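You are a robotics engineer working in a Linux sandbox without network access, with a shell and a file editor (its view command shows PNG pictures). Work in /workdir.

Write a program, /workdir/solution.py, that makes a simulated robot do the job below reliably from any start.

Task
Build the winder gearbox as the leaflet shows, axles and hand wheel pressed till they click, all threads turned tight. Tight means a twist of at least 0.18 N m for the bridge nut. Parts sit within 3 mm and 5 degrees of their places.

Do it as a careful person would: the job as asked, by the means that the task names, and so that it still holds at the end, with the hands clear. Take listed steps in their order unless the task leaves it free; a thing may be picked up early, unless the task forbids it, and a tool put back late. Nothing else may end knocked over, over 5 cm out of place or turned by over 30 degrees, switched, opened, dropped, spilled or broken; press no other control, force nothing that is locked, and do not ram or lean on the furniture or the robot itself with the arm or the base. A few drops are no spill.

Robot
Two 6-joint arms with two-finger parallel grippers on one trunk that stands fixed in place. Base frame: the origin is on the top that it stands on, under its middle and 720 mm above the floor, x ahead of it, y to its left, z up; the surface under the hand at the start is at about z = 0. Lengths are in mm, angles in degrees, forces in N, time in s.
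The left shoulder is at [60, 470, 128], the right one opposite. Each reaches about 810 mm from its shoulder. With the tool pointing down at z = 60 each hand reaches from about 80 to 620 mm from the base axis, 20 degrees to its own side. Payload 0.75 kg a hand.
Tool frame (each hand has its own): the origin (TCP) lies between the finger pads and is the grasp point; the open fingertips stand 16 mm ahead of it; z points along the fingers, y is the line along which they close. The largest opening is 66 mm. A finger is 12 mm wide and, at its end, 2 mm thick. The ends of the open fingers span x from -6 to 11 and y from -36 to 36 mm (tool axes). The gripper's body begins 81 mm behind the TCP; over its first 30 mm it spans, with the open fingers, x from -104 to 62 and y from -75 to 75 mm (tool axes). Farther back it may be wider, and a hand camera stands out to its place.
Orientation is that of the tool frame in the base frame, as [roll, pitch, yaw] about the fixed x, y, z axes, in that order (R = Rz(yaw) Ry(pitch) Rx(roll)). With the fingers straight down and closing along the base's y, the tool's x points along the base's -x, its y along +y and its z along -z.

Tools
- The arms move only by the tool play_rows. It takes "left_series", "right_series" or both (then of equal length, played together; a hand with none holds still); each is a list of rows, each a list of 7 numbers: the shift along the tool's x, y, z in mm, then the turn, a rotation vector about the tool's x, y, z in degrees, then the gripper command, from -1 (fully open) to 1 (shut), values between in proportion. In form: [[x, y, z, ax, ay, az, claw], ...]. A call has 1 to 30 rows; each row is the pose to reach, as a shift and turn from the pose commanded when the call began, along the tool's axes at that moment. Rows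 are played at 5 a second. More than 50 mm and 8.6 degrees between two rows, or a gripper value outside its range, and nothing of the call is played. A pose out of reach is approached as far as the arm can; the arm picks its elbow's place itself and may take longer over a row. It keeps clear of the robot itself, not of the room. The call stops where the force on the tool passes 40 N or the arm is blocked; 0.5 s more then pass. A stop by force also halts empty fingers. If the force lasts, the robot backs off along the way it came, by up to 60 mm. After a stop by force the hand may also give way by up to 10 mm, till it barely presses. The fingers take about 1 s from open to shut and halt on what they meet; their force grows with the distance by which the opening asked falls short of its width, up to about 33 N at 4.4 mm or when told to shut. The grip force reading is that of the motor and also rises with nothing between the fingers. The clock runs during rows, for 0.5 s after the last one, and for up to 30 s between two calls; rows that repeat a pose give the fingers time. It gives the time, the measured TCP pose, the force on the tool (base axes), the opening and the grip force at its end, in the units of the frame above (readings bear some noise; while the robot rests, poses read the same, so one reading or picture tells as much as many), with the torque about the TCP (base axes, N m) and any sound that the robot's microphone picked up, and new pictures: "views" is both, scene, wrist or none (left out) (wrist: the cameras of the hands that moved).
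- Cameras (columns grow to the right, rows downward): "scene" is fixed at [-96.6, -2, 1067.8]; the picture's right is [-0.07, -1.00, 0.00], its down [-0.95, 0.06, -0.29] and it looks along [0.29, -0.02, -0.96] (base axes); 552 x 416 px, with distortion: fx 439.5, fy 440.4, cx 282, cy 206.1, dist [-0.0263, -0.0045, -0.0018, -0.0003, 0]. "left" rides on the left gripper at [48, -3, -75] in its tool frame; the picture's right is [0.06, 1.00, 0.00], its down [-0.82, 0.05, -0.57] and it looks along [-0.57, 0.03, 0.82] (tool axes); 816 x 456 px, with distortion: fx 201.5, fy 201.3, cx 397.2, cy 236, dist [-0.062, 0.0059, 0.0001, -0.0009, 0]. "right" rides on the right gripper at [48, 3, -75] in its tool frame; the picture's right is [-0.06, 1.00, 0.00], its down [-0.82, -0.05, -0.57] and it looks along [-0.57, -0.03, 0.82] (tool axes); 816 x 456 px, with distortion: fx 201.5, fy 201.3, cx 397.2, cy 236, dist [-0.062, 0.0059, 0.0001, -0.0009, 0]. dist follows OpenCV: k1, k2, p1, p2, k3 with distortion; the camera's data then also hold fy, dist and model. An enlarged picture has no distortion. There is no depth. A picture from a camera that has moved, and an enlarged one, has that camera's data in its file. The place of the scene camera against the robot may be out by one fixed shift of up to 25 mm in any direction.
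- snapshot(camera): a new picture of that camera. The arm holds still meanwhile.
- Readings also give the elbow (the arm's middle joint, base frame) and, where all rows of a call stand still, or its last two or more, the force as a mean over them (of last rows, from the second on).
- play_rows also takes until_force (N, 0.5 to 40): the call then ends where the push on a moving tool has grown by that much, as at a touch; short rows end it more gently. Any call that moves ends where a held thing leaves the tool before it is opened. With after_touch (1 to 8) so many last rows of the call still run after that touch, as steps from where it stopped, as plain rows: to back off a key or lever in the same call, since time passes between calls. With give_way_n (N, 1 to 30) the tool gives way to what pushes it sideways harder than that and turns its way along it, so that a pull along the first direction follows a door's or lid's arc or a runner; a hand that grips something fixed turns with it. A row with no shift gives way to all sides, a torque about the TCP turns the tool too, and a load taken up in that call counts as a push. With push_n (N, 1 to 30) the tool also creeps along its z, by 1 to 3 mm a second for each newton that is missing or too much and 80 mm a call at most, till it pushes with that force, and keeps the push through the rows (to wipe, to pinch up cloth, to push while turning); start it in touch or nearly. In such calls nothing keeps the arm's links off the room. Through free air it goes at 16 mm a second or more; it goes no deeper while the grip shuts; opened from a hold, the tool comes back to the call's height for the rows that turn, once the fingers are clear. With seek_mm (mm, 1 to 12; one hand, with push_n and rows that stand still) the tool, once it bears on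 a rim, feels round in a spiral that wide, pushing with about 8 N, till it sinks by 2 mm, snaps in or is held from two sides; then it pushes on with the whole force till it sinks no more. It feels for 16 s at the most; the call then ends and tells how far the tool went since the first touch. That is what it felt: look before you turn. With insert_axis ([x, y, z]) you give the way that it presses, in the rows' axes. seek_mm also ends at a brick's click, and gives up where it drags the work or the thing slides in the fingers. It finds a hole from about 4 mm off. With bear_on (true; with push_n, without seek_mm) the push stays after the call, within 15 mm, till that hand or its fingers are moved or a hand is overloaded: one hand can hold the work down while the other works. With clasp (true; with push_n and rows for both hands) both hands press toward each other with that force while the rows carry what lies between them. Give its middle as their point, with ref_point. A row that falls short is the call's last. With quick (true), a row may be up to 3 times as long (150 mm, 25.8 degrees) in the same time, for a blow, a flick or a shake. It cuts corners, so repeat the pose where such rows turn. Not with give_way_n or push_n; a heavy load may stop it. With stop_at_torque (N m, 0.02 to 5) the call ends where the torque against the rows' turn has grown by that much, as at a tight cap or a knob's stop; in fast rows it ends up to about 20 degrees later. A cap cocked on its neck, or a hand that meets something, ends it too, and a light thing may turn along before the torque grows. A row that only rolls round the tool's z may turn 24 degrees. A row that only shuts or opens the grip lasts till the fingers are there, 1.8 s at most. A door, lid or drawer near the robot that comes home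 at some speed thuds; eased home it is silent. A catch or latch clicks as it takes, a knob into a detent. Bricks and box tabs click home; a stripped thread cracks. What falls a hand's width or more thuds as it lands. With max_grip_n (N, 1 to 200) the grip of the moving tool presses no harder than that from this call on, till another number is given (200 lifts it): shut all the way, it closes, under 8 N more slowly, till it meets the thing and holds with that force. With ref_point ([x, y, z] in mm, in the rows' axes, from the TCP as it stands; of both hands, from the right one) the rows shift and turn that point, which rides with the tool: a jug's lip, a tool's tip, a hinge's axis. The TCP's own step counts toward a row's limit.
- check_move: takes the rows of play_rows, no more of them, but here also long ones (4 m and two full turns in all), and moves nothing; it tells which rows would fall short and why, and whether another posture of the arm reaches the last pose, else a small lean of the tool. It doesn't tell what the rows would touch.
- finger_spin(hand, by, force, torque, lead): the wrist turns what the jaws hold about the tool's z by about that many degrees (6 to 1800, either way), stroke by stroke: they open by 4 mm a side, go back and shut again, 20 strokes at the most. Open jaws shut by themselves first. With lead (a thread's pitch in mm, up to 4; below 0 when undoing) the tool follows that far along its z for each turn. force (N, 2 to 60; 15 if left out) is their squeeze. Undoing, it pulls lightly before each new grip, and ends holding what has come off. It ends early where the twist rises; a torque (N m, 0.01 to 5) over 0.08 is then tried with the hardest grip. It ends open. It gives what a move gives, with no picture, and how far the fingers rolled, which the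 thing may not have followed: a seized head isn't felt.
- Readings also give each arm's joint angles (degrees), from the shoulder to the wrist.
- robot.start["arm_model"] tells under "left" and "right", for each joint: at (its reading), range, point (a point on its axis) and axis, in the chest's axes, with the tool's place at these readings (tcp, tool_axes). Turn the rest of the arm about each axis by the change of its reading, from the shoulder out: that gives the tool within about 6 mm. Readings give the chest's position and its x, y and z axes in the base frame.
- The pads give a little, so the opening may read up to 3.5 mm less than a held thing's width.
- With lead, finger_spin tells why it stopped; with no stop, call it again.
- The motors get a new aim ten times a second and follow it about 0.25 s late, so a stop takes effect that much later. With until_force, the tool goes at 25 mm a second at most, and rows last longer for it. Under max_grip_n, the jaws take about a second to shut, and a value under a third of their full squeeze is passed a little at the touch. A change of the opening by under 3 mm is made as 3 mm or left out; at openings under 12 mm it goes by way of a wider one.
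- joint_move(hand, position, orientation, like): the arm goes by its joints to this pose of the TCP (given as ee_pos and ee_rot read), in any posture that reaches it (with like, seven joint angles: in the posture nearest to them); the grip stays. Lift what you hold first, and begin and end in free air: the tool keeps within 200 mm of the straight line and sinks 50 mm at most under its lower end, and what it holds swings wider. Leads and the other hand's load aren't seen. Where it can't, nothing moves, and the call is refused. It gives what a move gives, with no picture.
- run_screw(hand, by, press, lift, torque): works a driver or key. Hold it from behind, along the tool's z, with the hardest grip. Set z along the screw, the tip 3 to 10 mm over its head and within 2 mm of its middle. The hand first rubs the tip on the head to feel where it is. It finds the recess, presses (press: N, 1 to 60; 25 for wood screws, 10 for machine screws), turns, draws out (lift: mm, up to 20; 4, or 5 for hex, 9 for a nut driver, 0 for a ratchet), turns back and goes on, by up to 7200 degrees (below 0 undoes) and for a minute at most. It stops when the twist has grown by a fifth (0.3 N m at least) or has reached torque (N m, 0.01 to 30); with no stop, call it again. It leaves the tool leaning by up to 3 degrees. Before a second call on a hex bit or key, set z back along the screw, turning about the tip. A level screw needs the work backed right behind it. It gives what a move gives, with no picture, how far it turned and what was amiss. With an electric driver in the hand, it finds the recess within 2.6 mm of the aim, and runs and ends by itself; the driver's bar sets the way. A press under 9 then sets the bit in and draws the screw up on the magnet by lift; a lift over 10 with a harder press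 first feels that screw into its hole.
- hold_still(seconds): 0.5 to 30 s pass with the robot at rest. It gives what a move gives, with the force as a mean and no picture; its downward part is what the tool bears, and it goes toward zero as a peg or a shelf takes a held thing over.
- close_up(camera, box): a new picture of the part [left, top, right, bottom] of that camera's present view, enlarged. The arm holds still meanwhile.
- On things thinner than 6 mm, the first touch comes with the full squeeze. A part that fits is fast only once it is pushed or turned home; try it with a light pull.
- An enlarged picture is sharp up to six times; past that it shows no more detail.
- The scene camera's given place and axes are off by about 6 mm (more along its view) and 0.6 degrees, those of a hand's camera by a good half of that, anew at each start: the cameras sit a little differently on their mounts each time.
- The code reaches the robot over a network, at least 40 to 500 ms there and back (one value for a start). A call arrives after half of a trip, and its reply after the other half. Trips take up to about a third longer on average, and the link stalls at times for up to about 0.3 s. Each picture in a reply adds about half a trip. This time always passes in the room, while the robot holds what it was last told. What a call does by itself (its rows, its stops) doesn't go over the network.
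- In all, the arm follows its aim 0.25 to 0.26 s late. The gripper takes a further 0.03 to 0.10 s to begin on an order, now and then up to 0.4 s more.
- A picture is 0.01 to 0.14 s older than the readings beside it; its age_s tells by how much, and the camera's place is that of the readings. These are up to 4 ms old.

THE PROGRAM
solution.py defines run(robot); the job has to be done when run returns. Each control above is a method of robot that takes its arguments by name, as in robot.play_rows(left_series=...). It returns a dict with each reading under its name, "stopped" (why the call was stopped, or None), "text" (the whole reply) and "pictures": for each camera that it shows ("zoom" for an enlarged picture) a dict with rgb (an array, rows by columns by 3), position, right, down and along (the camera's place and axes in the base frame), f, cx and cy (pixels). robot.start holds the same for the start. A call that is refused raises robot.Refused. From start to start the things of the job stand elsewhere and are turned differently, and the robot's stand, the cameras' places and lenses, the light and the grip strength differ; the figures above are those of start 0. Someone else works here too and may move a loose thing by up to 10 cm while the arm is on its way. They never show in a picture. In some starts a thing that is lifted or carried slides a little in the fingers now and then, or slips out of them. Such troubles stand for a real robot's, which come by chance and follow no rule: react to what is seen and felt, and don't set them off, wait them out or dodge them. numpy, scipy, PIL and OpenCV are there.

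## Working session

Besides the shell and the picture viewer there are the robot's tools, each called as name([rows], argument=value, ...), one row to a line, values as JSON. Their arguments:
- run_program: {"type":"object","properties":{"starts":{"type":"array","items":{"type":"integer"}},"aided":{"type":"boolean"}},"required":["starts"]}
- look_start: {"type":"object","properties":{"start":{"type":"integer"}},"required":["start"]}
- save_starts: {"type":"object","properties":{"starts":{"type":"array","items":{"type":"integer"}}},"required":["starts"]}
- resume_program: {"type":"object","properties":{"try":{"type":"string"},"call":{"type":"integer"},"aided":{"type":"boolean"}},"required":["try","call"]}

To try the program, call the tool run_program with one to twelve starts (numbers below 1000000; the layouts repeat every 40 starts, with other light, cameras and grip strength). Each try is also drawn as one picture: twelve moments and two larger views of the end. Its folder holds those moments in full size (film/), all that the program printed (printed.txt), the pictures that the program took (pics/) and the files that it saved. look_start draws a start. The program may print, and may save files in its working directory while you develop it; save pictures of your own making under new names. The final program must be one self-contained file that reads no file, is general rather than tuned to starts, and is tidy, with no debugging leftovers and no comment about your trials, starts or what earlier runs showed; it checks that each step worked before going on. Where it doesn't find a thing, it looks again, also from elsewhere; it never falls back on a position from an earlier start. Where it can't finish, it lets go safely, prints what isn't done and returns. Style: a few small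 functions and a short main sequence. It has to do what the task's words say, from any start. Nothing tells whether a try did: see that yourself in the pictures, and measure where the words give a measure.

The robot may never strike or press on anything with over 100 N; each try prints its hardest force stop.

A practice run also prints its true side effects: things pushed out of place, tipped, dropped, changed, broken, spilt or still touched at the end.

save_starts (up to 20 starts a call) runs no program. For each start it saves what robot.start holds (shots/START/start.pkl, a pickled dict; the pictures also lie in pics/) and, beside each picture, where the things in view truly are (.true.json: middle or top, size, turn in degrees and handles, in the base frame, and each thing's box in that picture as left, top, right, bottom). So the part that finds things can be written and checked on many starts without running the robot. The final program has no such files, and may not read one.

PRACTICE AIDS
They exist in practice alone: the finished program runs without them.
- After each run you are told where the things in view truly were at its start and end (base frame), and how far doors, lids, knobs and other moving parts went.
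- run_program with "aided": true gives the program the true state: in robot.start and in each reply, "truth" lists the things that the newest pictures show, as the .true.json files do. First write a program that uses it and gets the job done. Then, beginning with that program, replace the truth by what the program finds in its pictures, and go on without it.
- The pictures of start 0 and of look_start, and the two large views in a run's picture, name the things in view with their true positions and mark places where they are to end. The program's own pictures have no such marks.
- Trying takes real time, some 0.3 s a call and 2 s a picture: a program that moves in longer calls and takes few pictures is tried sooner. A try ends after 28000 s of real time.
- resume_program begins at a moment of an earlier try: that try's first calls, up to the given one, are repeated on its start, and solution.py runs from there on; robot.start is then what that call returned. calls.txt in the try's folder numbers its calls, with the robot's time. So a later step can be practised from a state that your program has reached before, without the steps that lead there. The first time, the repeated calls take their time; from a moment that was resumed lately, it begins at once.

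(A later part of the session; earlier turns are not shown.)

```bash
cd /workdir && cat src/f_plan.py src/g_find.py
```

```text
# ---------------------------------------------------------------- room for the hand

Grip = namedtuple("Grip", "height width")
GRIPS = {"axle": Grip(27, 6), "short spacer": Grip(4, 13), "medium spacer": Grip(10, 13),
         "long spacer": Grip(18, 13), "pillar": Grip(36, 13), "input gear": Grip(52, 14),
         "double gear": Grip(11.5, 27), "output gear": Grip(13, 30.6), "bridge": Grip(1, 30),
         "nut": Grip(6.5, 26), "hand wheel": Grip(7, 42)}
CLEAR = 95.0  # whatever is carried this high passes over everything
HAND_BOXES = np.array([[(-35, -75, -111), (30, 75, -81)], [(-120, -25, -140), (-60, 25, -88)],
                       [(30, -25, -110), (62, 25, -68)], [(-45, -40, -240), (45, 40, -111)]], float)
HAND_CORNERS = np.array([np.where((i & 1, i & 2, i & 4), *box) for box in HAND_BOXES for i in range(8)])
STANDS = (0, 40, 270, 300), (0, 24, 57, 300)  # heights, and how far the stands at the back lean away there
TRUNK = np.vstack([circle(45, z) for z in (20, 60, 100, 130)] + [circle(22, z, -z / 4) for z in range(80, 400, 20)]
                  + [circle(radius, z) + np.r_[SHOULDER * [1, side, 0], 0, 0, 0] for side in (1, -1)
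                     for radius, z in ((110, 10), (110, 50), (110, 88), (85, 88), (55, 130), (55, 180))])[:, :3]


def hand_at(point, yaw, lean=0):
    """The tool's pose with the fingertips at this point."""
    return downward(point, yaw, lean) @ pose(-TIP)


def strain(T, side):
    """How awkward this pose is for an arm; infinite out of reach."""
    span = norm(wrist_of(T, side))
    if span > 592:
        return np.inf
    q = joints_for(T, side)
    if abs(q[5]) > 160 or abs(q[0]) > 150 or not 15 < q[4] < 122:
        return np.inf
    return (q[5] / 110) ** 2 + (max(0, span - 555) / 25) ** 2


def clearance(T, opening, points, backdrop):
    """How near the hand comes to these points and to the leaning backdrop on its way down to T."""
    p = carry(inv(T), points - UP * np.arange(0, 60, 12)[:, None, None])
    boxes = [np.maximum(low - p, p - high).max(-1).min() for low, high in HAND_BOXES]
    x, _, z = carry(T, HAND_CORNERS).T
    return min(Fingers(opening).gap(p).min(), *boxes, (backdrop + np.interp(z, *STANDS) - x).min())


def crowding(room):
    return max(0, 14 - room) ** 2 / 20 + 30 * (room < 0)


def stance(bench, arm, foot, grip, lean, yaws, part, *obstacles):
    """The cost and yaw of the best way for this arm to take this grip on what stands at `foot`."""
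    if norm(foot - SHOULDER * [1, arm.side, 0]) > 570 + 4 * abs(lean):
        return np.inf, 0
    points = np.vstack([TRUNK, *obstacles] + [carry(thing.T, thing.shape.rims[::3, :3]) for thing in bench.others(part)
                                              if norm((thing.place - foot)[:2]) > 5 and not isinstance(thing.shape, Plate)])
    points = np.vstack([points[norm((points - foot)[:, :2], axis=1) < 260], -999 * UP])
    options = [(np.inf, 0)]
    for yaw in yaws:
        low, high = (hand_at((*foot[:2], z + grip.height), yaw, lean) for z in (foot[2], CLEAR))
        cost = max(strain(low, arm.side), strain(high, arm.side))
        if cost < min(options)[0]:
            room = clearance(low, grip.width + 12, points, bench.backdrop + 20 * (part.name == "bridge"))
            options.append((cost + crowding(room), yaw))
    return min(options)


ALL_ROUND = range(0, 360, 15)
Move = namedtuple("Move", "cost arm lean pick_yaw place_yaw goal")


def best_move(bench, part, start, goal, leans):
    """The handiest way for one arm to bring a part from one pose to another."""
    best, ways = Move(np.inf, *[None] * 5), [(ALL_ROUND, ALL_ROUND)]
    if part.name == "bridge":
        ways = [[[heading(T[:3, 0]) + flip] for T in (start, goal)] for flip in (0, 180)]
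    for lean, arm, yaws in product(leans, bench.arms, ways):
        cost, chosen = abs(lean) / 6, []
        for T, choice in zip((start, goal), yaws):
            if cost < best.cost:
                extra, yaw = stance(bench, arm, T[:3, 3], GRIPS[part.name], lean, choice, part)
                cost, chosen = cost + extra, chosen + [yaw]
        if cost < best.cost:
            best = Move(cost, arm, lean, *chosen, goal)
    return best


LEANS = 0, 8, -8, 16, -16, 24, -24


def stops(bench, part):
    """Where a part may be set down on its way: an axle in a free hole, anything else on the bare table."""
    if part.name == "axle":
        holes = [bench.bed.T @ shift(i * PITCH, 0, AXLE_FOOT) for i in range(-2, 3)]
        return [T for T in holes if all(norm(T[:3, 3] - thing.place) > 5 for thing in bench.things)]
    spots = np.array(list(product(range(95, 320, 20), range(-300, 301, 25), [2])), float)
    room = np.min([thing.gap(spots + UP * thing.place[2]) for thing in bench.others(part) + bench.rests], axis=0)
    spots = sorted(spots[room > part.shape.half[0] + 16], key=lambda spot: norm(abs(spot) - SHOULDER * [1, -1, 0]))
    return [shift(x, y, 0) for x, y, _ in spots[:40]]


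def next_move(bench, part, goal, straight):
    """The move to the goal, or to a stop on the way there if two moves are handier than one."""
    last_leans = [0] if part.name == "nut" else LEANS
    best = best_move(bench, part, part.T, goal, last_leans)
    least = best.cost - {"hand wheel": 1, "bridge": 99}.get(part.name, 3)
    for stop in stops(bench, part) if least > 0 and not (straight and least < np.inf) else ():
        second = best_move(bench, part, stop, goal, last_leans[:2])
        if second.cost < least and norm((stop - goal)[:3, 3]) > 5:
            first = best_move(bench, part, part.T, stop, LEANS)
            if first.cost + second.cost < least:
                best, least = first, first.cost + second.cost
    if best.cost == np.inf:
        raise Trouble(f"the {part.name} is out of reach")
    return best


SIDE_LEAN, PINCH_HEIGHT, STANDBY, GEAR_LIFT = 65, 21, 30, 38
HAND_POINTS = np.vstack([list(product(*np.linspace(*box, 5).T)) for box in HAND_BOXES]
                        + [list(product((-28, 28), (-32, 32), (-50, -65)))])
Team = namedtuple("Team", "cost pincher yaw lift")


def beside(foot, yaw, back=0):
    """The hand's pose from the side, so far short of pinching an axle that stands at `foot`."""
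    return hand_at(foot + UP * PINCH_HEIGHT + spin(2, yaw)[:3, 0] * (back - 2), yaw, SIDE_LEAN)


def team_up(bench, axle, wheel):
    """The handiest way for one hand to pinch an axle from the side while the other holds its gear up by the wheel."""
    low = np.vstack([TRUNK] + [carry(thing.T, thing.shape.rims[:, :3]) for thing in bench.things + bench.rests
                               if thing.name in ("rack", "rest", "pillar")])
    best = Team(np.inf, None, None, None)
    for (pincher, lifter), flank, slant in product((bench.arms, bench.arms[::-1]), (1, -1), range(-10, 41, 10)):
        yaw = heading(bench.bed.T[:3, 0]) + flank * (90 + slant)
        poses = [beside(axle.place, yaw, back) for back in (0, STANDBY)]
        cost = max(strain(T, pincher.side) for T in poses) + abs(slant - 15) / 15
        if cost < best.cost:
            elbow, wrist = (frame[:3, 3] for frame in links(joints_for(poses[1], pincher.side), pincher.side)[2:4])
            room = min(*(clearance(T, 14, low, bench.backdrop + 10) for T in poses),
                       norm(np.linspace(elbow, wrist, 12)[:, None] - TRUNK, axis=2).min() - 35)
            cost += crowding(room)
        for lean in range(-40, 41, 10) if cost < best.cost else ():
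            extra, turn = stance(bench, lifter, wheel.place + UP * GEAR_LIFT, GRIPS[wheel.name], lean, ALL_ROUND, wheel,
                                 carry(poses[0], HAND_POINTS))
            if cost + extra + abs(lean) / 20 < best.cost:
                best = Team(cost + extra + abs(lean) / 20, pincher, yaw, Move(extra, lifter, lean, turn, turn, None))
                best_room = room, slant
    if best.cost == np.inf:
        raise Trouble("the hands do not reach the axle under the input gear")
    P('team', best.cost, best.pincher.name, wrap(best.yaw), best_room, best.lift[2:4])
    return best


# ---------------------------------------------------------------- finding things

WHITE, TEAL = (1, 1, 1), (0.35, 0.61, 0.61)
PAINTS = {"rack": (0.73, 0.6, 0.45), "bridge": (0.78, 0.2, 0.22), "double gear": (1.03, 0.54, 0.32),
          "output gear": (0.34, 0.47, 0.83), "hand wheel": TEAL, "input gear": TEAL, "pillar": (0.7, 0.57, 0.27),
          "nut": (0.25, 0.25, 0.25), "long spacer": WHITE, "medium spacer": WHITE, "short spacer": WHITE}


def best_guess(bench, view, part, moves, turns=(0,), blur=0.5):
    """Which of these shifts and turns of a part, with what rides on it, the picture bears out best: (score, pose)."""
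    family, options = bench.family(part), []
    screens = [thing for thing in bench.things if thing not in family and norm(thing.place - part.place) < 200]
    for turn in turns:
        guess = [Thing(thing.name, part.T @ spin(2, turn) @ inv(part.T) @ thing.T) for thing in family]
        scores = match(view, view.outline(guess, screens * (part is not bench.bed)), moves, blur)
        options.append((scores.max(), pose(moves[scores.argmax()]) @ part.T @ spin(2, turn)))
    return max(options, key=first)


def suits(view, name, colours):
    """How well each of these colours suits this part, up to 1."""
    off = np.log(colours / view.white / PAINTS[name])
    return np.exp(-off.var(-1) / 0.2 ** 2 - off.mean(-1) ** 2 / 1.3 ** 2)


def painted(view, name, T):
    """How well the colour on top of what stands at T suits this part."""
    return suits(view, name, np.median(view.colours(carry(T, SHAPES[name].patch)), axis=0))


def sightings(view, name):
    """Where something of this part's outline and colour shows in the picture, as (score, pose, view)."""
    shape, paint, found = SHAPES[name], np.log(PAINTS[name]), []
    cells, colours = view.plan(shape.face + REST_TOP * (name == "bridge"))
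    field = colours @ unit(paint - paint.mean() + 0.001)
    around = square(shape.half[0] + 8)
    bore = norm(around, axis=2) < 2.9
    for yaw in range(0, 180, 20) if isinstance(shape, Plate) else [0]:
        gap = shape.gap(carry(spin(2, -yaw), around + UP * (shape.face - 0.1)))
        outside = (gap > 0) * (gap < 3 + shape.half[1] / 4) * (10 * bore + (name != "nut"))
        for score, place in peaks(cells, resemblance(field, (gap < 0) - outside), 24 if name == "nut" else 8):
            T = pose(place - UP * shape.face, (0, 0, yaw))
            found.append((score * painted(view, name, T), T, view))
    return found


def slide_along(views, part):
    """Moves a plate along its length, on which its holes repeat, to where the pictures show its colour."""
    x = np.arange(-260, 260)
    line = carry(part.T, np.outer(x, (1, 0, 0)) + UP * part.shape.height)
    votes = sum(~view.hides(line, []) * (suits(view, part.name, view.colours(line)) - 0.25) for view in views)
    covered = np.convolve(np.sign(votes), np.ones(int(2 * part.shape.half[0])), "same")
    part.T = part.T @ shift(x[covered >= covered.max() - 1].mean(), 0, 0)


def refine(bench, views, view, part):
    """Fits a roughly placed part to a picture; a plate also to the others, and end for end."""
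    plate = isinstance(part.shape, Plate)
    if plate:
        part.T = best_guess(bench, view, part, grid(24, 2), np.arange(-12, 13, 3), 1.2)[1]
        slide_along(views, part)
        view = max(views, key=lambda view: len(view.outline([part])) - norm(view.T[:3, 3] - part.place) / 10)
    part.T = best_guess(bench, view, part, grid(5 + 3 * plate, 0.8), part.shape.turns)[1]
    if plate:
        ways = [[best_guess(bench, view, part, grid(4, 0.8), [turn])[0] for view in views] for turn in (0, 180)]
        part.T = part.T @ spin(2, 180 * np.sum(ways, axis=1).argmax())


def candidates(bench, views, part):
    """Poses that the part may have, the likeliest first, with how well all the pictures bear them out."""
    plate, tried, options = isinstance(part.shape, Plate), [], []
    for score, T, view in sorted((s for view in views for s in sightings(view, part.name)), key=first, reverse=True):
        if score < 0.2 or len(tried) == (4 if plate else 16):
            break
        if all(norm(T[:3, 3] - place) > 4 + 20 * plate for place in tried) and bench.is_free(T[:3, 3]):
            tried.append(T[:3, 3])
            part.T = T
            refine(bench, views, view, part)
            scores = [best_guess(bench, view, part, grid(4, 0.8))[0] * painted(view, part.name, part.T)
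                      for view in views if not view.hides(carry(part.T, part.shape.patch), []).any()]
            options.append((sum(scores) / (len(scores) + 1), part.T))
            part.T = NOWHERE
    return sorted(options, key=first, reverse=True)


def find_bed_again(bench, views):
    """Looks for the bed farther off if no picture shows it in its place."""
    bed, before = bench.bed, bench.bed.T
    if max(best_guess(bench, view, bed, grid(8, 1))[0] for view in views) < 0.3:
        view = max(views, key=lambda view: len(view.outline([bed])))
        bed.T = best_guess(bench, view, bed, grid(112, 4), np.arange(-45, 46, 3), 2.5)[1]
        score, T = best_guess(bench, view, bed, grid(6, 0.8), np.arange(-2, 2.1, 0.5))
        bed.T = T if score > 0.3 else before


def survey(bench):
    """Finds the bed and all that stands loose on the table; what is in doubt gets a close look."""
    views, parts = list(bench.tour()), [thing for thing in bench.things if thing.name in PAINTS and thing.base is None]
    find_bed_again(bench, views)
    if any(map(bench.held, bench.arms)):
        return
    rack, along = bench.rack, bench.rack.T[:3, 0]
    for part in parts:
        part.lose()
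    for name in PAINTS:
        missing = [part for part in parts if part.name == name]
        for score, T in candidates(bench, views, missing[0]) if missing else ():
            if missing and score > 0.1 and bench.is_free(T[:3, 3]):
                missing[0].T = T
                P('found', name, score, T[:3, 3], heading(T[:3, 0]))
                if score > 0.22 and "spacer" not in name or name in GRIPS and confirm(bench, missing[0]):
                    missing.pop(0)
                else:
                    missing[0].T = NOWHERE
    if rack.T[:3, 0] @ along < 0:
        rack.T = rack.T @ spin(2, 180)
    bench.rests += [Thing("rest", part.T @ shift(0, 0, -REST_TOP)) for part in parts if part.name == "bridge"]
    bench.backdrop = max(bench.backdrop, *(part.place[0] + 38 for part in parts))


def confirm(bench, part):
    """Looks at a part from close by and from two sides, which shows whether it has the right height."""
    move, rays, top = best_move(bench, part, part.T, part.T, LEANS), [], part.place[2] + part.shape.height
    if move.cost > 30:
        return False
    arm, inward = move.arm, np.array([250, 300 * move.arm.side, 0]) - part.place
    hover(bench, move, part)
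    for aside in (0, 90 * np.sign(inward @ arm.T[:3, 1])):
        if aside:
            arm.glide(pose(unit(inward) * 20) @ arm.T @ shift(0, aside, 0), step=25, rest=4)
        if not locate(bench, arm, part, 12):
            return False
        rays.append((carry(arm.T, arm.mount[:3, 3]), part.place + UP * part.shape.height))
    (eye, seen), (other_eye, other_seen) = rays
    along = np.linalg.lstsq(np.c_[seen - eye, other_eye - other_seen], other_eye - eye, rcond=None)[0][0]
    meeting = eye + along * (seen - eye)
    P('confirm', meeting - UP * top)
    part.T = pose(meeting - UP * part.shape.height - part.place) @ part.T
    return abs(meeting[2] - top) < 4.5


def settle(bench, view, part, reach):
    """Fits a part that stands within `reach` of its place to a picture; returns whether it is there."""
    before, part.T = part.T, best_guess(bench, view, part, grid(reach, 0.8), part.shape.turns)[1]
    edges = view.outline(bench.family(part), bench.things)
    T, share = fit(view, part.T, edges, np.array([3, 3, 1, 0.3, 0.3, 3]), (1, 0.6, 0.4))
    part.T = pose(T[:3, 3], (0, 0, heading(T[:3, 0]))) if share > 0.25 else before
    return share > 0.25


def locate(bench, arm, part, reach):
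    """Looks for a part near its place; an axle, whose ends hardly show, is found by what it stands in."""
    view = arm.look(part.cage(reach + 3))
    if part.name == "axle":
        return settle(bench, view, part.base, reach) and settle(bench, view, part, 0.8)
    return settle(bench, view, part, reach)


def support(view, things, screens=()):
    """How well the picture bears out that these things stand where they are thought to, up to 1."""
    return match(view, view.outline(things, screens), np.zeros((1, 3)), 0.4)[0]


def see_bed(bench, view):
    """Finds the bed afresh in this picture."""
    bed, options = bench.bed, []
    before = bed.T
    for reach in (0, 12):
        bed.T = best_guess(bench, view, bed, grid(reach, 1))[1]
        edges = view.outline(bench.family(bed), bench.things)
        bed.T = fit(view, bed.T, edges, np.array([2, 2, 0.5, 0.1, 0.1, 0.5]), (2.5, 1.5, 1, 0.6, 0.4))[0]
        options.append((support(view, bench.family(bed), bench.things), bed.T))
        bed.T = before
        if options[0][0] > 0.7:
            break
    score, T = max(options, key=first)
    P('  bed', score)
    if score < 0.3:
        raise Trouble("the bed is not where it was")
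    bed.T = T


def see_held(view, part):
    """Checks how the part sits in the fingers, between which it may have slid, tipped or turned.

    A shift along the line of sight hardly shows, so it takes the strongest evidence; a pillar's tilt shows at its foot."""
    hand, options = part.base.T, []
    before = part.at
    moves = np.array(list(product(np.arange(-7, 7.1, 0.5), [0], range(-9, 10)))) @ hand[:3, :3].T
    costs = norm(moves, axis=1) / 33 + (moves @ unit(part.place - view.T[:3, 3]) / 12) ** 2
    costs *= 1 if part.name in ("axle", "nut", "short spacer") else 0.25
    for tilt, turn in product(range(-15, 16, 3), part.shape.turns if part.shape.toothed else [0]):
        tipped = hand @ pose(TIP, (0, tilt, 0)) @ pose(-TIP) @ part.at @ spin(2, turn)
        edges = view.outline([Thing(part.name, tipped)])
        foot = edges[carry(inv(tipped), edges[:, :3])[:, 2] < 1]
        scores = match(view, np.vstack([edges] + [foot] * 6 * (part.name == "pillar")), moves, 0.4) - costs
        options.append((scores.max() - abs(tilt) / 50, pose(moves[scores.argmax()]) @ tipped))
    score, T = max(options, key=first)
    part.T = fit(view, T, view.outline([Thing(part.name, T)]), np.array([0.5, 0.5, 0.2, 0.3, 0.3, 3]), (0.8, 0.6, 0.4))[0]
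    P('held', support(view, [part]), score, untwist(part.at @ inv(before))[3:], (part.at - before)[:3, 3])
    mark(view, view.outline([part]), 'held')


def see_top(bench, view, part):
    """Finds the top of a standing axle, which leans till it has clicked: (score, how far off its place)."""
    edges, moves = view.outline([part], bench.others(part)), grid(8, 0.4)
    edges = edges[edges[:, 2] > part.place[2] + part.shape.height - 8]
    return max(zip(match(view, edges, moves, 0.4) - norm(moves, axis=1) / 100, moves), key=first)


def see_from_side(bench, arm):
    """Finds the bed from beside the input gear; returns how high above its seat that gear's teal begins."""
    x = LEAFLET[0].x
    view = arm.look(carry(bench.bed.T, list(product((x - 70, x + 120), [0], (-15, 75)))))
    see_bed(bench, view)
    foot, heights = carry(bench.bed.T, (x, 0, BED_TOP)), np.arange(2, 46)
    front = foot + 12 * unit((view.T[:3, 3] - foot) * [1, 1, 0]) + UP * heights[:, None]
    red, green, _ = (view.colours(front) / view.white).T
    teal = green > 1.3 * red
    height = heights[np.argmax(np.cumsum(teal[::-1] - 0.5)[::-1])]
    mark(view, np.vstack([view.outline(bench.family(bench.bed), bench.things)[:, :3], front[teal]]), 'side')
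    P('RES side', 'tip', carry(inv(bench.bed.T), carry(arm.T, TIP)) - (x, 0, 0), 'w', arm.width, 'gear', height)
    return height


def see_seated(bench, arm, part):
    """Checks that the part just let go stands on its seat, and notes how its teeth stand."""
    view = arm.look(part.cage(30))
    see_bed(bench, view)
    score, T = best_guess(bench, view, part, grid(1 + 1.5 * part.shape.toothed, 0.5), part.shape.turns, 0.4)
    if part.name == "axle":
        score = arm.snapped + see_top(bench, view, part)[0]
    P('seated', score)
    if score < 0.25:
        part.lose()
        raise Trouble(f"the {part.name} is not on its seat")
    if part.shape.toothed:
        edges = view.outline([Thing(part.name, T)], bench.others(part))
        T = fit(view, T, edges, np.array([1, 1, 0.5, 0.5, 0.5, 5]), (1, 0.6, 0.4))[0]
        part.T = pose(part.place, (0, 0, heading(T[:3, 0])))
```

```bash
cd /workdir && cat src/b_shapes.py src/c_vision.py src/e_cal.py src/dev.py src/x_exp.py
```

```text
# ---------------------------------------------------------------- shapes

Tier = namedtuple("Tier", "foot top radius bevel teeth", defaults=(0, None))


def strokes(corners, spacing=1.0):
    """Points along a chain of corners, each with its direction, as rows of six."""
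    corners = np.asarray(corners, float)
    rows = []
    for a, b in zip(corners, corners[1:]):
        count = max(1, round(norm(b - a) / spacing))
        rows += [np.r_[a + (b - a) * (i + 0.5) / count, unit(b - a)] for i in range(count)]
    return np.array(rows)


def circle(radius, z, x=0.0):
    a = np.linspace(0, 2 * np.pi, int(20 + 3 * radius), endpoint=False)
    return np.c_[x + radius * np.cos(a), radius * np.sin(a), z + 0 * a, -np.sin(a), np.cos(a), 0 * a]


def toothed(count, flank, z):
    """The rim of a toothed face with a gap at angle 0; `flank` runs from a tooth's middle on, as (pitches, radius)."""
    pitches, r = np.transpose([(-s, r) for s, r in flank[:0:-1]] + flank)
    angles = 2 * np.pi / count * (np.arange(count)[:, None] + 0.5 + pitches)
    return np.vstack([strokes(np.c_[r * np.cos(a), r * np.sin(a), z + 0 * a], 2) for a in angles])


class Turned:
    """A round part standing on its foot: tiers about a bore with a bevelled mouth."""

    def __init__(self, *tiers, bore=0.0, mouth=0.0):
        self.tiers, self.bore = tiers, bore + mouth
        self.height, self.radius = tiers[-1].top, max(tier.radius for tier in tiers)
        self.half = np.array([self.radius, self.radius, self.height / 2])
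        self.face = max(tiers, key=lambda tier: tier.radius).top
        self.patch = circle((bore + tiers[-1].radius) / 2, self.height)[:, :3]
        teeth = [tier.teeth[0] for tier in tiers if tier.teeth]
        self.toothed = bool(teeth)
        self.turns = np.arange(0, 360 / min(teeth), 90 / max(teeth)) if teeth else [0]
        rims = [circle(self.bore, self.height)] if bore else []
        rims += [circle(bore, self.height - mouth)] if mouth else []
        for foot, top, radius, bevel, teeth in tiers:
            if teeth:
                rims.append(toothed(*teeth, top))
            else:
                rims += [circle(radius, foot), circle(radius - bevel, top)]
                rims += [circle(radius, top - bevel)] if bevel else []
        self.rims = np.vstack(rims)

    def edges(self, eye):
        found = [self.rims]
        for tier in self.tiers:
            for side in (1, -1) if not tier.teeth else ():
                a = np.arctan2(eye[1], eye[0]) + side * np.arccos(min(1, tier.radius / norm(eye[:2])))
                x, y = tier.radius * np.cos(a), tier.radius * np.sin(a)
                found.append(strokes([(x, y, tier.foot), (x, y, tier.top - tier.bevel)], 1.5))
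        return np.vstack(found)

    def gap(self, p):
        r, z = np.hypot(p[..., 0], p[..., 1]), p[..., 2]
        outside = [np.max([r - radius, foot - z, z - top, (r - radius + z - top + bevel) / 2], axis=0)
                   for foot, top, radius, bevel, _ in self.tiers]
        return np.maximum(np.min(outside, axis=0), self.bore - r if self.bore else -r - 9)


class Plate:
    """A slab with rounded corners and circles, as (x, radius), on its top."""

    def __init__(self, length, width, foot, height, corner, circles=()):
        self.half = np.array([length, width, height]) / 2
        self.height = self.face = height
        self.patch, self.turns, self.toothed = circle(10, height)[:, :3], np.arange(-2.1, 2.2, 0.7), False
        x, y = self.half[:2]
        sides = [strokes(ends, 3) for z in (foot, height) for s in (1, -1)
                 for ends in ([(corner - x, s * y, z), (x - corner, s * y, z)],
                              [(s * x, corner - y, z), (s * x, y - corner, z)])]
        self.rims = np.vstack(sides + [circle(radius, height, at) for at, radius in circles])

    def edges(self, eye):
        return self.rims

    def gap(self, p):
        return (abs(p - UP * self.half) - self.half).max(-1)


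class Fingers:
    """Both fingers in the tool frame, at some opening."""

    def __init__(self, width):
        self.width = width

    def edges(self, eye):
        return np.vstack([strokes((chain + [0, self.width / 2, 0]) * [1, s, 1])
                          for s in (1, -1) for chain in FINGER_EDGES])

    def gap(self, p):
        x, y, back = p[..., 0], abs(p[..., 1]) - self.width / 2, TIP[2] - p[..., 2]
        return np.max([-back, back - 100, 0.105 * back - y, y - np.interp(back, (0, 56, 96), (2, 26, 30)),
                       np.interp(back, (0, 70), (TIP[0] - 5, -29)) - x,
                       x - np.interp(back, (0, 54, 70), (TIP[0] + 5, 20, 30))], axis=0)


TIP = np.array([3.1, 0.0, 16.7])
FINGER_EDGES = TIP + [[(5, 2, 0), (10.5, 14.3, -28)], [(5, 0, 0), (-5, 0, 0)], [(-5, 0, 0), (-11.7, 1.85, -20)]]

PITCH, STUD_X, BED_TOP, AXLE_FOOT, REST_TOP = 36.35, 115.0, 16.0, 6.0, 12.0
WHEEL_TEETH = 24, [(0, 25.7), (0.075, 25.7), (0.225, 24), (0.3, 21.5), (0.5, 21.5)]
PINION_TEETH = 12, [(0, 13.7), (0.06, 13.7), (0.225, 12), (0.26, 9.5), (0.5, 9.5)]
LOBES = 12, [(0, 13), (0.3, 11.9), (0.5, 11.7)]


def tube(height):
    return Turned(Tier(0, height, 6.5, 0.4), bore=3.15, mouth=0.6)


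SHAPES = {
    "bed": Plate(260, 76.1, 2.6, BED_TOP, 8, [(i * PITCH, 3) for i in range(-2, 3)]
                 + [(i * PITCH, radius) for i in (-2, 2) for radius in (14.15, 16.95)]),
    "bridge": Plate(256, 30, 0, 6, 10, [(x, 3.45) for x in (-STUD_X, -PITCH, 0, PITCH, 2 * PITCH, STUD_X)] + [(-2 * PITCH, 7.45)]),
    "rack": Plate(190, 40, 0, 24, 4, [(38 * i, 3.7) for i in range(-2, 3)]), "rest": Plate(170, 46, 0, 12, 2),
    "stud": Turned(Tier(0, 62, 3, 1.2)),
    "axle": Turned(Tier(1.2, 64, 3, 1.2)),
    "short spacer": tube(9), "medium spacer": tube(18), "long spacer": tube(27), "pillar": tube(48),
    "input gear": Turned(Tier(0, 8, 13.7, 0, PINION_TEETH), Tier(8, 59, 7, 0.4), Tier(59, 67, 5, 0.4),
                         bore=3.15, mouth=0.5),
    "double gear": Turned(Tier(0, 8, 25.7, 0, WHEEL_TEETH), Tier(8, 17, 13.7, 0, PINION_TEETH), bore=3.15),
    "output gear": Turned(Tier(0, 8, 25.7, 0, WHEEL_TEETH), Tier(8, 20, 15.3), bore=3.15),
    "nut": Turned(Tier(0, 4, 6.5), Tier(4, 15, 13, 0, LOBES), bore=3.15),
    "hand wheel": Turned(Tier(0, 15, 21, 2)),
}


NOWHERE = shift(0, 0, -999)


class Thing:
    """A shape at a pose; with a `base`, the pose is reckoned from that thing and rides with it."""

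    def __init__(self, name, at, base=None, shape=None):
        self.name, self.at, self.base, self.shape = name, at, base, shape or SHAPES[name]
        self.step = None  # the leaflet's step that it was fitted for
        self.origin = self.stance = None  # while held: where it stood, and the hand's yaw and lean for placing it
        self.turned, self.tight = 0, False  # of a nut

    @property
    def T(self):
        return self.at if self.base is None else self.base.T @ self.at

    @T.setter
    def T(self, T):
        self.at = T if self.base is None else inv(self.base.T) @ T

    def lose(self):
        self.at, self.base, self.step, self.turned = NOWHERE, None, None, 0

    def gap(self, points):
        """Roughly how far these points lie outside of it."""
        return self.shape.gap(carry(inv(self.T), points))

    @property
    def place(self):
        return self.T[:3, 3]

    def cage(self, margin):
        """The corners of a box round it."""
        x, y = self.shape.half[:2] + margin
        return carry(self.T, [(i * x, j * y, z) for i in (1, -1) for j in (1, -1) for z in (0, self.shape.height)])


# ---------------------------------------------------------------- pictures


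class View:
    """A picture taken from the pose T, with the fingers that stand in it."""

    def __init__(self, picture, T, fingers):
        self.rgb = picture["rgb"].astype(np.float32) + 8
        self.f = np.array([picture["f"], picture.get("fy", picture["f"])])
        self.centre = np.array([picture["cx"], picture["cy"]])
        self.T, self.fingers, self.slopes = T, fingers, {}
        self.size, self.white = np.array(self.rgb.shape[1::-1]), np.percentile(self.rgb[::4, ::4], 90, axis=(0, 1))

    def pixels(self, points, camera=None):
        p = carry(inv(self.T if camera is None else camera), points)
        return np.clip(p[..., :2] / np.maximum(p[..., 2:], 1e-3), -9, 9) * self.f + self.centre

    def sample(self, uv, image=None):
        """Colours at an array of pixels, NaN outside the picture."""
        uv = uv.astype(np.float32)
        return cv2.remap(self.rgb if image is None else image, uv[..., 0], uv[..., 1], cv2.INTER_LINEAR,
                         borderMode=cv2.BORDER_CONSTANT, borderValue=(np.nan,) * 4)

    def colours(self, points):
        return np.nan_to_num(self.sample(self.pixels(points)[None])[0], nan=1)

    def plan(self, z):
        """A map of what lies at the height z round the picture's middle: its cells and their log colours."""
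        ray = self.T[:3, :3] @ np.r_[(self.size / 2 - self.centre) / self.f, 1]
        cells = self.T[:3, 3] + ray * (z - self.T[2, 3]) / ray[2] + square(270)
        return cells, np.log(self.sample(self.pixels(cells)))

    def hides(self, points, screens):
        """Which points lie outside the picture, or behind the fingers or one of `screens`."""
        rays = points[:, None] + unit(self.T[:3, 3] - points)[:, None] * SIGHT_STEPS[:, None]
        hidden = (abs(self.pixels(points) / self.size - 0.5) > 0.495).any(1)
        for thing in screens:
            hidden |= (thing.gap(rays) < -0.05).any(1)
        return hidden | (self.fingers.gap(rays) < 0.3).any(1)

    def outline(self, things, screens=()):
        """The edges of these things that should show."""
        found = [moved(thing.T, thing.shape.edges(carry(inv(thing.T), self.T[:3, 3]))) for thing in things]
        edges = np.vstack(found)
        return edges[~self.hides(edges[:, :3], {*things, *screens})]

    def across(self, edges):
        """Each edge point's pixel, the way across the edge there, and the pixels per mm."""
        uv = self.pixels(edges[:, :3])
        along = self.pixels(edges[:, :3] + 0.1 * edges[:, 3:]) - uv
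        depth = carry(inv(self.T), edges[:, :3])[:, 2:]
        return uv, unit(along[:, ::-1] * [1, -1]), self.f[0] / np.maximum(depth, 10)


SIGHT_STEPS = np.r_[0.5, 1, 2, 3, np.arange(4, 60, 2), np.arange(60, 260, 5)]


def moved(T, edges):
    return np.c_[carry(T, edges[:, :3]), edges[:, 3:] @ T[:3, :3].T]


def trace(view, edges, reach):
    """Finds each edge within `reach` mm: its pixel, and the way across it, scaled to mm and by trust."""
    uv, normal, scale = view.across(edges)
    offsets = np.arange(-reach - 1, reach + 1, 0.1)
    line = uv[:, None] + (normal * scale)[:, None] * offsets[:, None]
    aside = (normal[:, ::-1] * [1, -1] * scale)[:, None]
    colours = np.mean([view.sample(line + aside * s) for s in (-0.25, 0, 0.25)], axis=0)
    sigma = max(1.2, 10 / np.median(scale))
    slope = np.nan_to_num(norm(gaussian_filter1d(colours, sigma, axis=1, order=1), axis=2))
    contrast = np.nan_to_num(2.5 * sigma * slope / gaussian_filter1d(colours.mean(2), sigma, axis=1))
    peak = (slope >= np.roll(slope, 1, 1)) & (slope > np.roll(slope, -1, 1)) & (abs(offsets) < reach)
    merit = peak * np.minimum(contrast, 0.3) * np.exp(-(offsets / reach) ** 2)
    rows, best = np.arange(len(uv)), np.clip(merit.argmax(1), 1, len(offsets) - 2)
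    a, b, c = (slope[rows, best + i] for i in (-1, 0, 1))
    offset = offsets[best] + 0.1 * np.clip((a - c) / (2 * (a - 2 * b + c) - 1e-9), -1, 1)
    trust = (merit[rows, best] > 0) * np.clip(contrast[rows, best] / 0.15 - 0.3, 0, 1)
    return uv + normal * scale * offset[:, None], normal / scale * trust[:, None]


def fit(view, T, edges, doubt, reaches=(1.5, 1.0, 0.6, 0.4)):
    """Refines the pose T of what has these edges; `doubt` is how far each freedom may be off.

    Returns the pose and the share of the edges that were met."""
    if len(edges) < 12:
        return T, 0.0
    edges, x = moved(inv(T), edges), np.zeros(6)
    for reach in reaches:
        uv, normal = trace(view, moved(T @ twist(x), edges), reach)

        def misfit(x):
            off = view.pixels(carry(T @ twist(x), edges[:, :3])) - uv
            return np.r_[(off * normal).sum(1), 0.05 * len(edges) ** 0.5 * x / doubt]

        x = least_squares(misfit, x, loss=lambda z: lenient(z, len(edges)), f_scale=reach / 3, max_nfev=20).x
    trust = norm(normal * view.across(moved(T @ twist(x), edges))[2], axis=1)
    return T @ twist(x), np.mean(trust * (abs(misfit(x)[:-6]) < 0.25 * trust))


def lenient(z, count):
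    """A loss that forgives outliers among the first `count` residuals only."""
    loss = np.array([z, np.ones_like(z), np.zeros_like(z)])
    t = 1 + z[:count]
    loss[:, :count] = np.log(t), 1 / t, -1 / t ** 2
    return loss


def match(view, edges, moves, blur):
    """How well the picture bears out these edges, shifted by each of `moves`: up to 1."""
    if len(edges) < 12:
        return np.zeros(len(moves))
    _, normal, scale = view.across(edges)
    sigma = max(0.8, round(2 * blur * np.median(scale)) / 2)
    if sigma not in view.slopes:
        smooth = cv2.GaussianBlur(np.log(view.rgb), (0, 0), sigma)
        view.slopes[sigma] = [cv2.Sobel(smooth, -1, i, 1 - i) * sigma * 0.3 for i in (1, 0)]
    uv = view.pixels(edges[:, :3] + moves[:, None])
    gx, gy = (np.nan_to_num(view.sample(uv, slope)) for slope in view.slopes[sigma])
    across, whole = ((gx * normal[:, :1] + gy * normal[:, 1:]) ** 2).sum(2), (gx ** 2 + gy ** 2).sum(2)
    return ((2 * across - whole) / (whole + 0.08 ** 2)).mean(1)


def grid(reach, step):
    x, y = np.meshgrid(*[np.arange(-reach, reach + step / 2, step)] * 2)
    return np.c_[x.ravel(), y.ravel(), 0 * x.ravel()]


def square(reach):
    """The cells of a map."""
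    count = int(reach / 1.5)
    return grid(count * 1.5, 1.5).reshape(2 * count + 1, -1, 3)


def resemblance(field, pattern):
    """How like the pattern a map is round each cell, up to 1."""
    def mean(image, kernel):
        return cv2.filter2D(image.astype(np.float32), -1, kernel / kernel.sum())

    known, filled = ~np.isnan(field), np.nan_to_num(field)
    shares, means, squares = ([mean(image, np.maximum(sign * pattern, 0)) for sign in (1, -1)]
                              for image in (known, filled, filled ** 2))
    seen = np.minimum(*shares) > 0.8
    means, squares = (np.array(sums) / np.maximum(shares, 0.5) for sums in (means, squares))
    return seen * (means[0] - means[1]) / 2 / np.sqrt(abs(squares.mean(0) - means.mean(0) ** 2) + 0.05 ** 2)


def peaks(cells, scores, count):
    """The highest summits of a map, as (score, place)."""
    summits = np.where(scores >= cv2.dilate(scores, np.ones((11, 11))), scores, -1).ravel()
    return [(summits[i], cells.reshape(-1, 3)[i]) for i in np.argsort(-summits)[:count]]


def first(pair):
    return pair[0]


# ---------------------------------------------------------------- calibration

Sight = namedtuple("Sight", "arm q view points uv normal")


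def adjust(arms, bed, sights):
    """Fits both arms' faults and the bed's place to what was seen of the bed."""
    doubt, yaw = np.tile([1.8] * 6 + [0.4] * 3 + [0.25] * 3, 2), heading(bed.T[:3, 0])

    def misfit(x):
        B, off = pose((*x[24:26], 0), (0, 0, x[26])), []
        for s in sights:
            camera = s.arm.tool(s.q, x[:12] if s.arm is arms[0] else x[12:24]) @ s.arm.mount
            off.append(((s.view.pixels(carry(B, s.points), camera) - s.uv) * s.normal).sum(1))
        return np.r_[np.concatenate(off), 0.6 * x[:24] / doubt, 0.1 * (x[26] - yaw)]

    count = sum(len(s.uv) for s in sights)
    x = np.r_[arms[0].fault, arms[1].fault, bed.T[:2, 3], yaw]
    x = least_squares(misfit, x, loss=lambda z: lenient(z, count), f_scale=max(0.3, 40 / count), max_nfev=25).x
    arms[0].fault, arms[1].fault, bed.at = x[:12], x[12:24], pose((*x[24:26], 0), (0, 0, x[26]))
    for s in sights:
        s.view.fingers.at = s.arm.tool(s.q, s.arm.fault)
        s.view.T = s.view.fingers.at @ s.arm.mount


def find_rings(view):
    """The middles of the bed's teal and blue rings, as far as they show, by their x on the bed."""
    inner, ring, outer = (np.exp(-(norm(square(26), axis=2) - radius) ** 2 / 4) for radius in (11, 15.5, 20))
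    cells, colours = view.plan(BED_TOP)
    scores = np.minimum(*(resemblance(colours @ (-1, 0.5, 0.5), ring - beside) for beside in (inner, outer)))
    found, rim = {}, circle(15.5, 0)[:, :3]
    for score, place in peaks(cells, scores, 3):
        on, within = np.log(view.sample(view.pixels(np.array([place + rim, place + 0.65 * rim]))))
        red, green, blue = np.median(np.nan_to_num(on - within), axis=0)
        if score > 0.55 and blue - red > 0.2:
            found.setdefault(2 * PITCH * (1 if blue - green > 0.3 * (blue - red) else -1), place)
    P('rings', list(found))
    return found


def find_bed(bench):
    """Places the bed roughly, by its two rings."""
    rings = {}
    for view in bench.tour():
        rings.update(find_rings(view))
        if len(rings) == 2:
            teal, blue = (rings[x] for x in sorted(rings))
            bench.bed.at = pose((teal + blue) / 2 * [1, 1, 0], (0, 0, heading(blue - teal)))
            return
    raise Trouble("the bed is not to be seen")


def calibrate(bench):
    """Looks at the bed from many postures to learn where the hands truly are."""
    bed, sights = bench.bed, []
    for arm in bench.arms:
        arm.fault = np.zeros(12)
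    find_bed(bench)
    for arm in bench.arms:
        bench.make_way(arm)
        for back, height, roll, lean in ((70, 200, 0, 0), (40, 150, 70, 0), (40, 150, -70, 0), (160, 130, 0, 25),
                                         (0, 210, 140 * arm.side, 0)):
            away = (bed.place - SHOULDER * [1, arm.side, 0]) * [1, 1, 0]
            place = bed.place - unit(away) * max(back, norm(away) - 500) + UP * height
            place[0] = min(place[0], 330)
            arm.travel(downward(place, heading(away) + 180 + roll, lean), rest=4)
            if not arm.fingers_seen:
                arm.find_fingers()
            view = arm.look(bed.cage(25))
            rings = find_rings(view)
            if rings:
                points, seen = np.repeat([[(x, 0, BED_TOP) for x in rings], list(rings.values())], 2, axis=1)
                scale = norm(seen[0] - view.T[:3, 3]) / view.f[0]
                sights.append(Sight(arm, arm.q, view, points, view.pixels(seen), np.tile(np.eye(2), (len(rings), 1)) * scale))
                adjust(bench.arms, bed, sights)
    for reach in (2.5, 1.5, 1.0, 0.7) if sights else ():
        for i, s in enumerate(sights):
            edges = s.view.outline([bed], bench.things)
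            sights[i] = Sight(*s[:3], carry(inv(bed.T), edges[:, :3]), *trace(s.view, edges, reach))
        adjust(bench.arms, bed, sights)
    P('calibrated', np.array([support(s.view, [bed]) for s in sights]), bench.arms[0].fault[:6], bench.arms[1].fault[:6], untwist(bed.T))
    if any(sum(s.arm is arm and support(s.view, [bed]) > 0.3 for s in sights) < 3 for arm in bench.arms):
        raise Trouble("the hands' pictures of the bed do not agree")
    bench.calibrated = True


import pickle, os, time, traceback
np.set_printoptions(suppress=True, linewidth=200, precision=2)
LOG = []; OUT = []; BASE = [0]
class Rec:
    def __init__(s, robot): s.r = robot; s.start = robot.start; s.Refused = robot.Refused; s.last = robot.start; LOG.append(('start', {}, robot.start))
    def __getattr__(s, n):
        def f(**k):
            try: r = getattr(s.r, n)(**k)
            except Exception as e: P('REFUSED', n, str(e)[:200]); raise
            LOG.append((n, k, r))
            if 'left_ee_pos' in r: s.last = r
            if r.get('stopped'): P('STOP', r['stopped'][:200])
            for l in r['text'].split('\n'):
                if l.startswith('heard'): P(l)
            return r
        return f
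def N(): return len(LOG) - 1 + BASE[0]
def P(*a): OUT.append('[%d] ' % N() + ' '.join(('%.2f' % x if isinstance(x, (float, np.floating)) else str(x)) for x in a))
VIEWS = []
def save():
    for n, k, r in LOG: r.pop('pictures', None) if n != 'start' else None
    pickle.dump(LOG, open('log.pkl', 'wb')); open('out.txt', 'w').write('\n'.join(OUT) + '\n'); pickle.dump(VIEWS, open('views.pkl', 'wb'))
def mark(v, pts, name, im=None, col=(0, 0, 255)):
    if im is None: im = (255 * ((v.rgb[..., ::-1] - 8) / 255) ** 0.7).astype(np.uint8).copy()
    for u in v.pixels(pts[:, :3]): cv2.circle(im, (int(u[0] * 8), int(u[1] * 8)), 7, col, -1, cv2.LINE_AA, 3)
    cv2.imwrite('m%03d_%s.jpg' % (N(), name), im); return im
def say(A, tag):
    r = A.robot.last; extra = [l for l in r['text'].split('\n') if not l.startswith(('left_', 'right_', 'chest', 'time', 'left joints', 'right joints', 'stops so', 'stopped'))]
    P(tag, 't', r['time'], 'at', A.T[:3, 3], 'F', A.reading('ft_force'), 'M', A.reading('moment'), 'w', A.width, '|', (r['stopped'] or '')[:110], extra or '')
def tip(tag, f):
    P(tag, untwist(inv(f.bench.bed.T @ f.seat) @ f.part.T)[:5], 'F', f.arm.reading('ft_force'), 'w', f.arm.width)
def dump(bench):
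    idx = lambda b: None if b is None else ('arm', b.side) if isinstance(b, Arm) else bench.things.index(b)
    return dict(arms=[{n: np.copy(getattr(a, n)) if n in ('fault', 'mount') else getattr(a, n) for n in a.__dict__ if n not in ('robot', 'readings')} for a in bench.arms],
                things=[(t.name, t.at.copy(), idx(t.base), {k: v for k, v in ((k, tuple(v) if isinstance(v, tuple) else v) for k, v in t.__dict__.items()) if k not in ('name', 'at', 'base', 'shape')}) for t in bench.things],
                other={k: tuple(v) if isinstance(v, tuple) else [t.at for t in v] if k == 'rests' else v for k, v in bench.__dict__.items() if k not in ('arms', 'bed', 'rack', 'things')})
def checkpoint(bench, tag=''):
    pickle.dump(dump(bench), open('s%03d.pkl' % N(), 'wb')); P('=====', tag, 't', bench.arms[0].readings['time']); open('out.txt', 'w').write('\n'.join(OUT) + '\n')
def restore(bench, st):
    arms = bench.arms
    for a, d in zip(arms, st['arms']):
        if 'snaps' in d: d['clicks'] = d.pop('snaps') - d.get('pops', 0)
        a.__dict__.update(d)
    things = [Thing(n, at) for n, at, *_ in st['things']]
    for t, (_, _, b, extra) in zip(things, st['things']):
        t.base = None if b is None else things[b] if isinstance(b, int) else arms[b[1] < 0]; t.__dict__.update(extra); t.step = t.step and Step(*t.step)
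    for t, (*_, extra) in zip(things, st['things']):
        if 'place_yaw' in extra: t.stance = t.place_yaw, t.lean
        if 'tight' not in extra: t.tight = bool(t.step)
    st['other'].pop('slack_nuts', 0)
    bench.bed, bench.rack = things[:2]; bench.things = things; bench.__dict__.update(st['other']); bench.rests = [Thing('rest', T) for T in bench.rests]; bench.last = Step(*st['other'].get('last', LEAFLET[0])); return bench
BENCH = [None]
def begin(robot, run=None, call=0):
    rb = Rec(robot); BASE[0] = call; bench = BENCH[0] = Bench(rb)
    if run: restore(bench, pickle.load(open(f'/workdir/runs/{run}/s{call:03d}.pkl', 'rb')))
    return rb, bench.arms, bench
_fit, _look = fit, Arm.look
def fit(view, T, edges, *a):
    F, share = _fit(view, T, edges, *a); import sys; who = sys._getframe(1).f_code.co_name
    if who != 'fitted': P('  fit', who, len(edges), share, untwist(inv(T) @ F)[[0, 1, 2, 5]])
    if len(edges) and who != 'fitted': mark(view, moved(F @ inv(T), edges), who)
    return F, share
def look(self, points=None):
    v = _look(self, points); import sys
    VIEWS.append(dict(n=N(), who=sys._getframe(1).f_code.co_name, side=self.side, T=v.T, tool=self.T, q=self.q, width=self.width, f=v.f, centre=v.centre, state=dump(BENCH[0]) if BENCH[0] else None, truth=LOG[-1][2].get('truth'))); return v
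Arm.look = look
def guarded(f):
    def run(robot):
        try: f(robot)
        except Exception: P(traceback.format_exc()[-900:])
        finally:
            if BENCH[0]: checkpoint(BENCH[0], 'end')
            save()
    return run
GL=[]; _glide=Arm.glide
def glide(self, T, step=10, rest=2, **o):
    q0=self.q; c0=self.command; goal=self.aim(T)
    try: _glide(self, T, step, rest, **o)
    finally: GL.append(dict(n=N(), side=self.side, q0=q0, c0=c0, goal=goal, c=self.command, q=self.q, step=step, rest=rest, F=self.reading('ft_force'))); pickle.dump(GL, open('gl.pkl','wb'))
Arm.glide=glide
LIMIT = 7
def snap(bench, arm, part, m=25, tag='done'):
    v = arm.look(part.cage(m)); mark(v, v.outline([part], bench.things), tag); return v
def truths(*names):
    for t in LOG[-1][2].get('truth') or []:
        if any(n in t['name'] for n in names): P('   truth', t['name'], t['centre'], t['size'], 'yaw', t['yaw'], 'tilt', t['tilt'], t.get('foot_top_z'))
```

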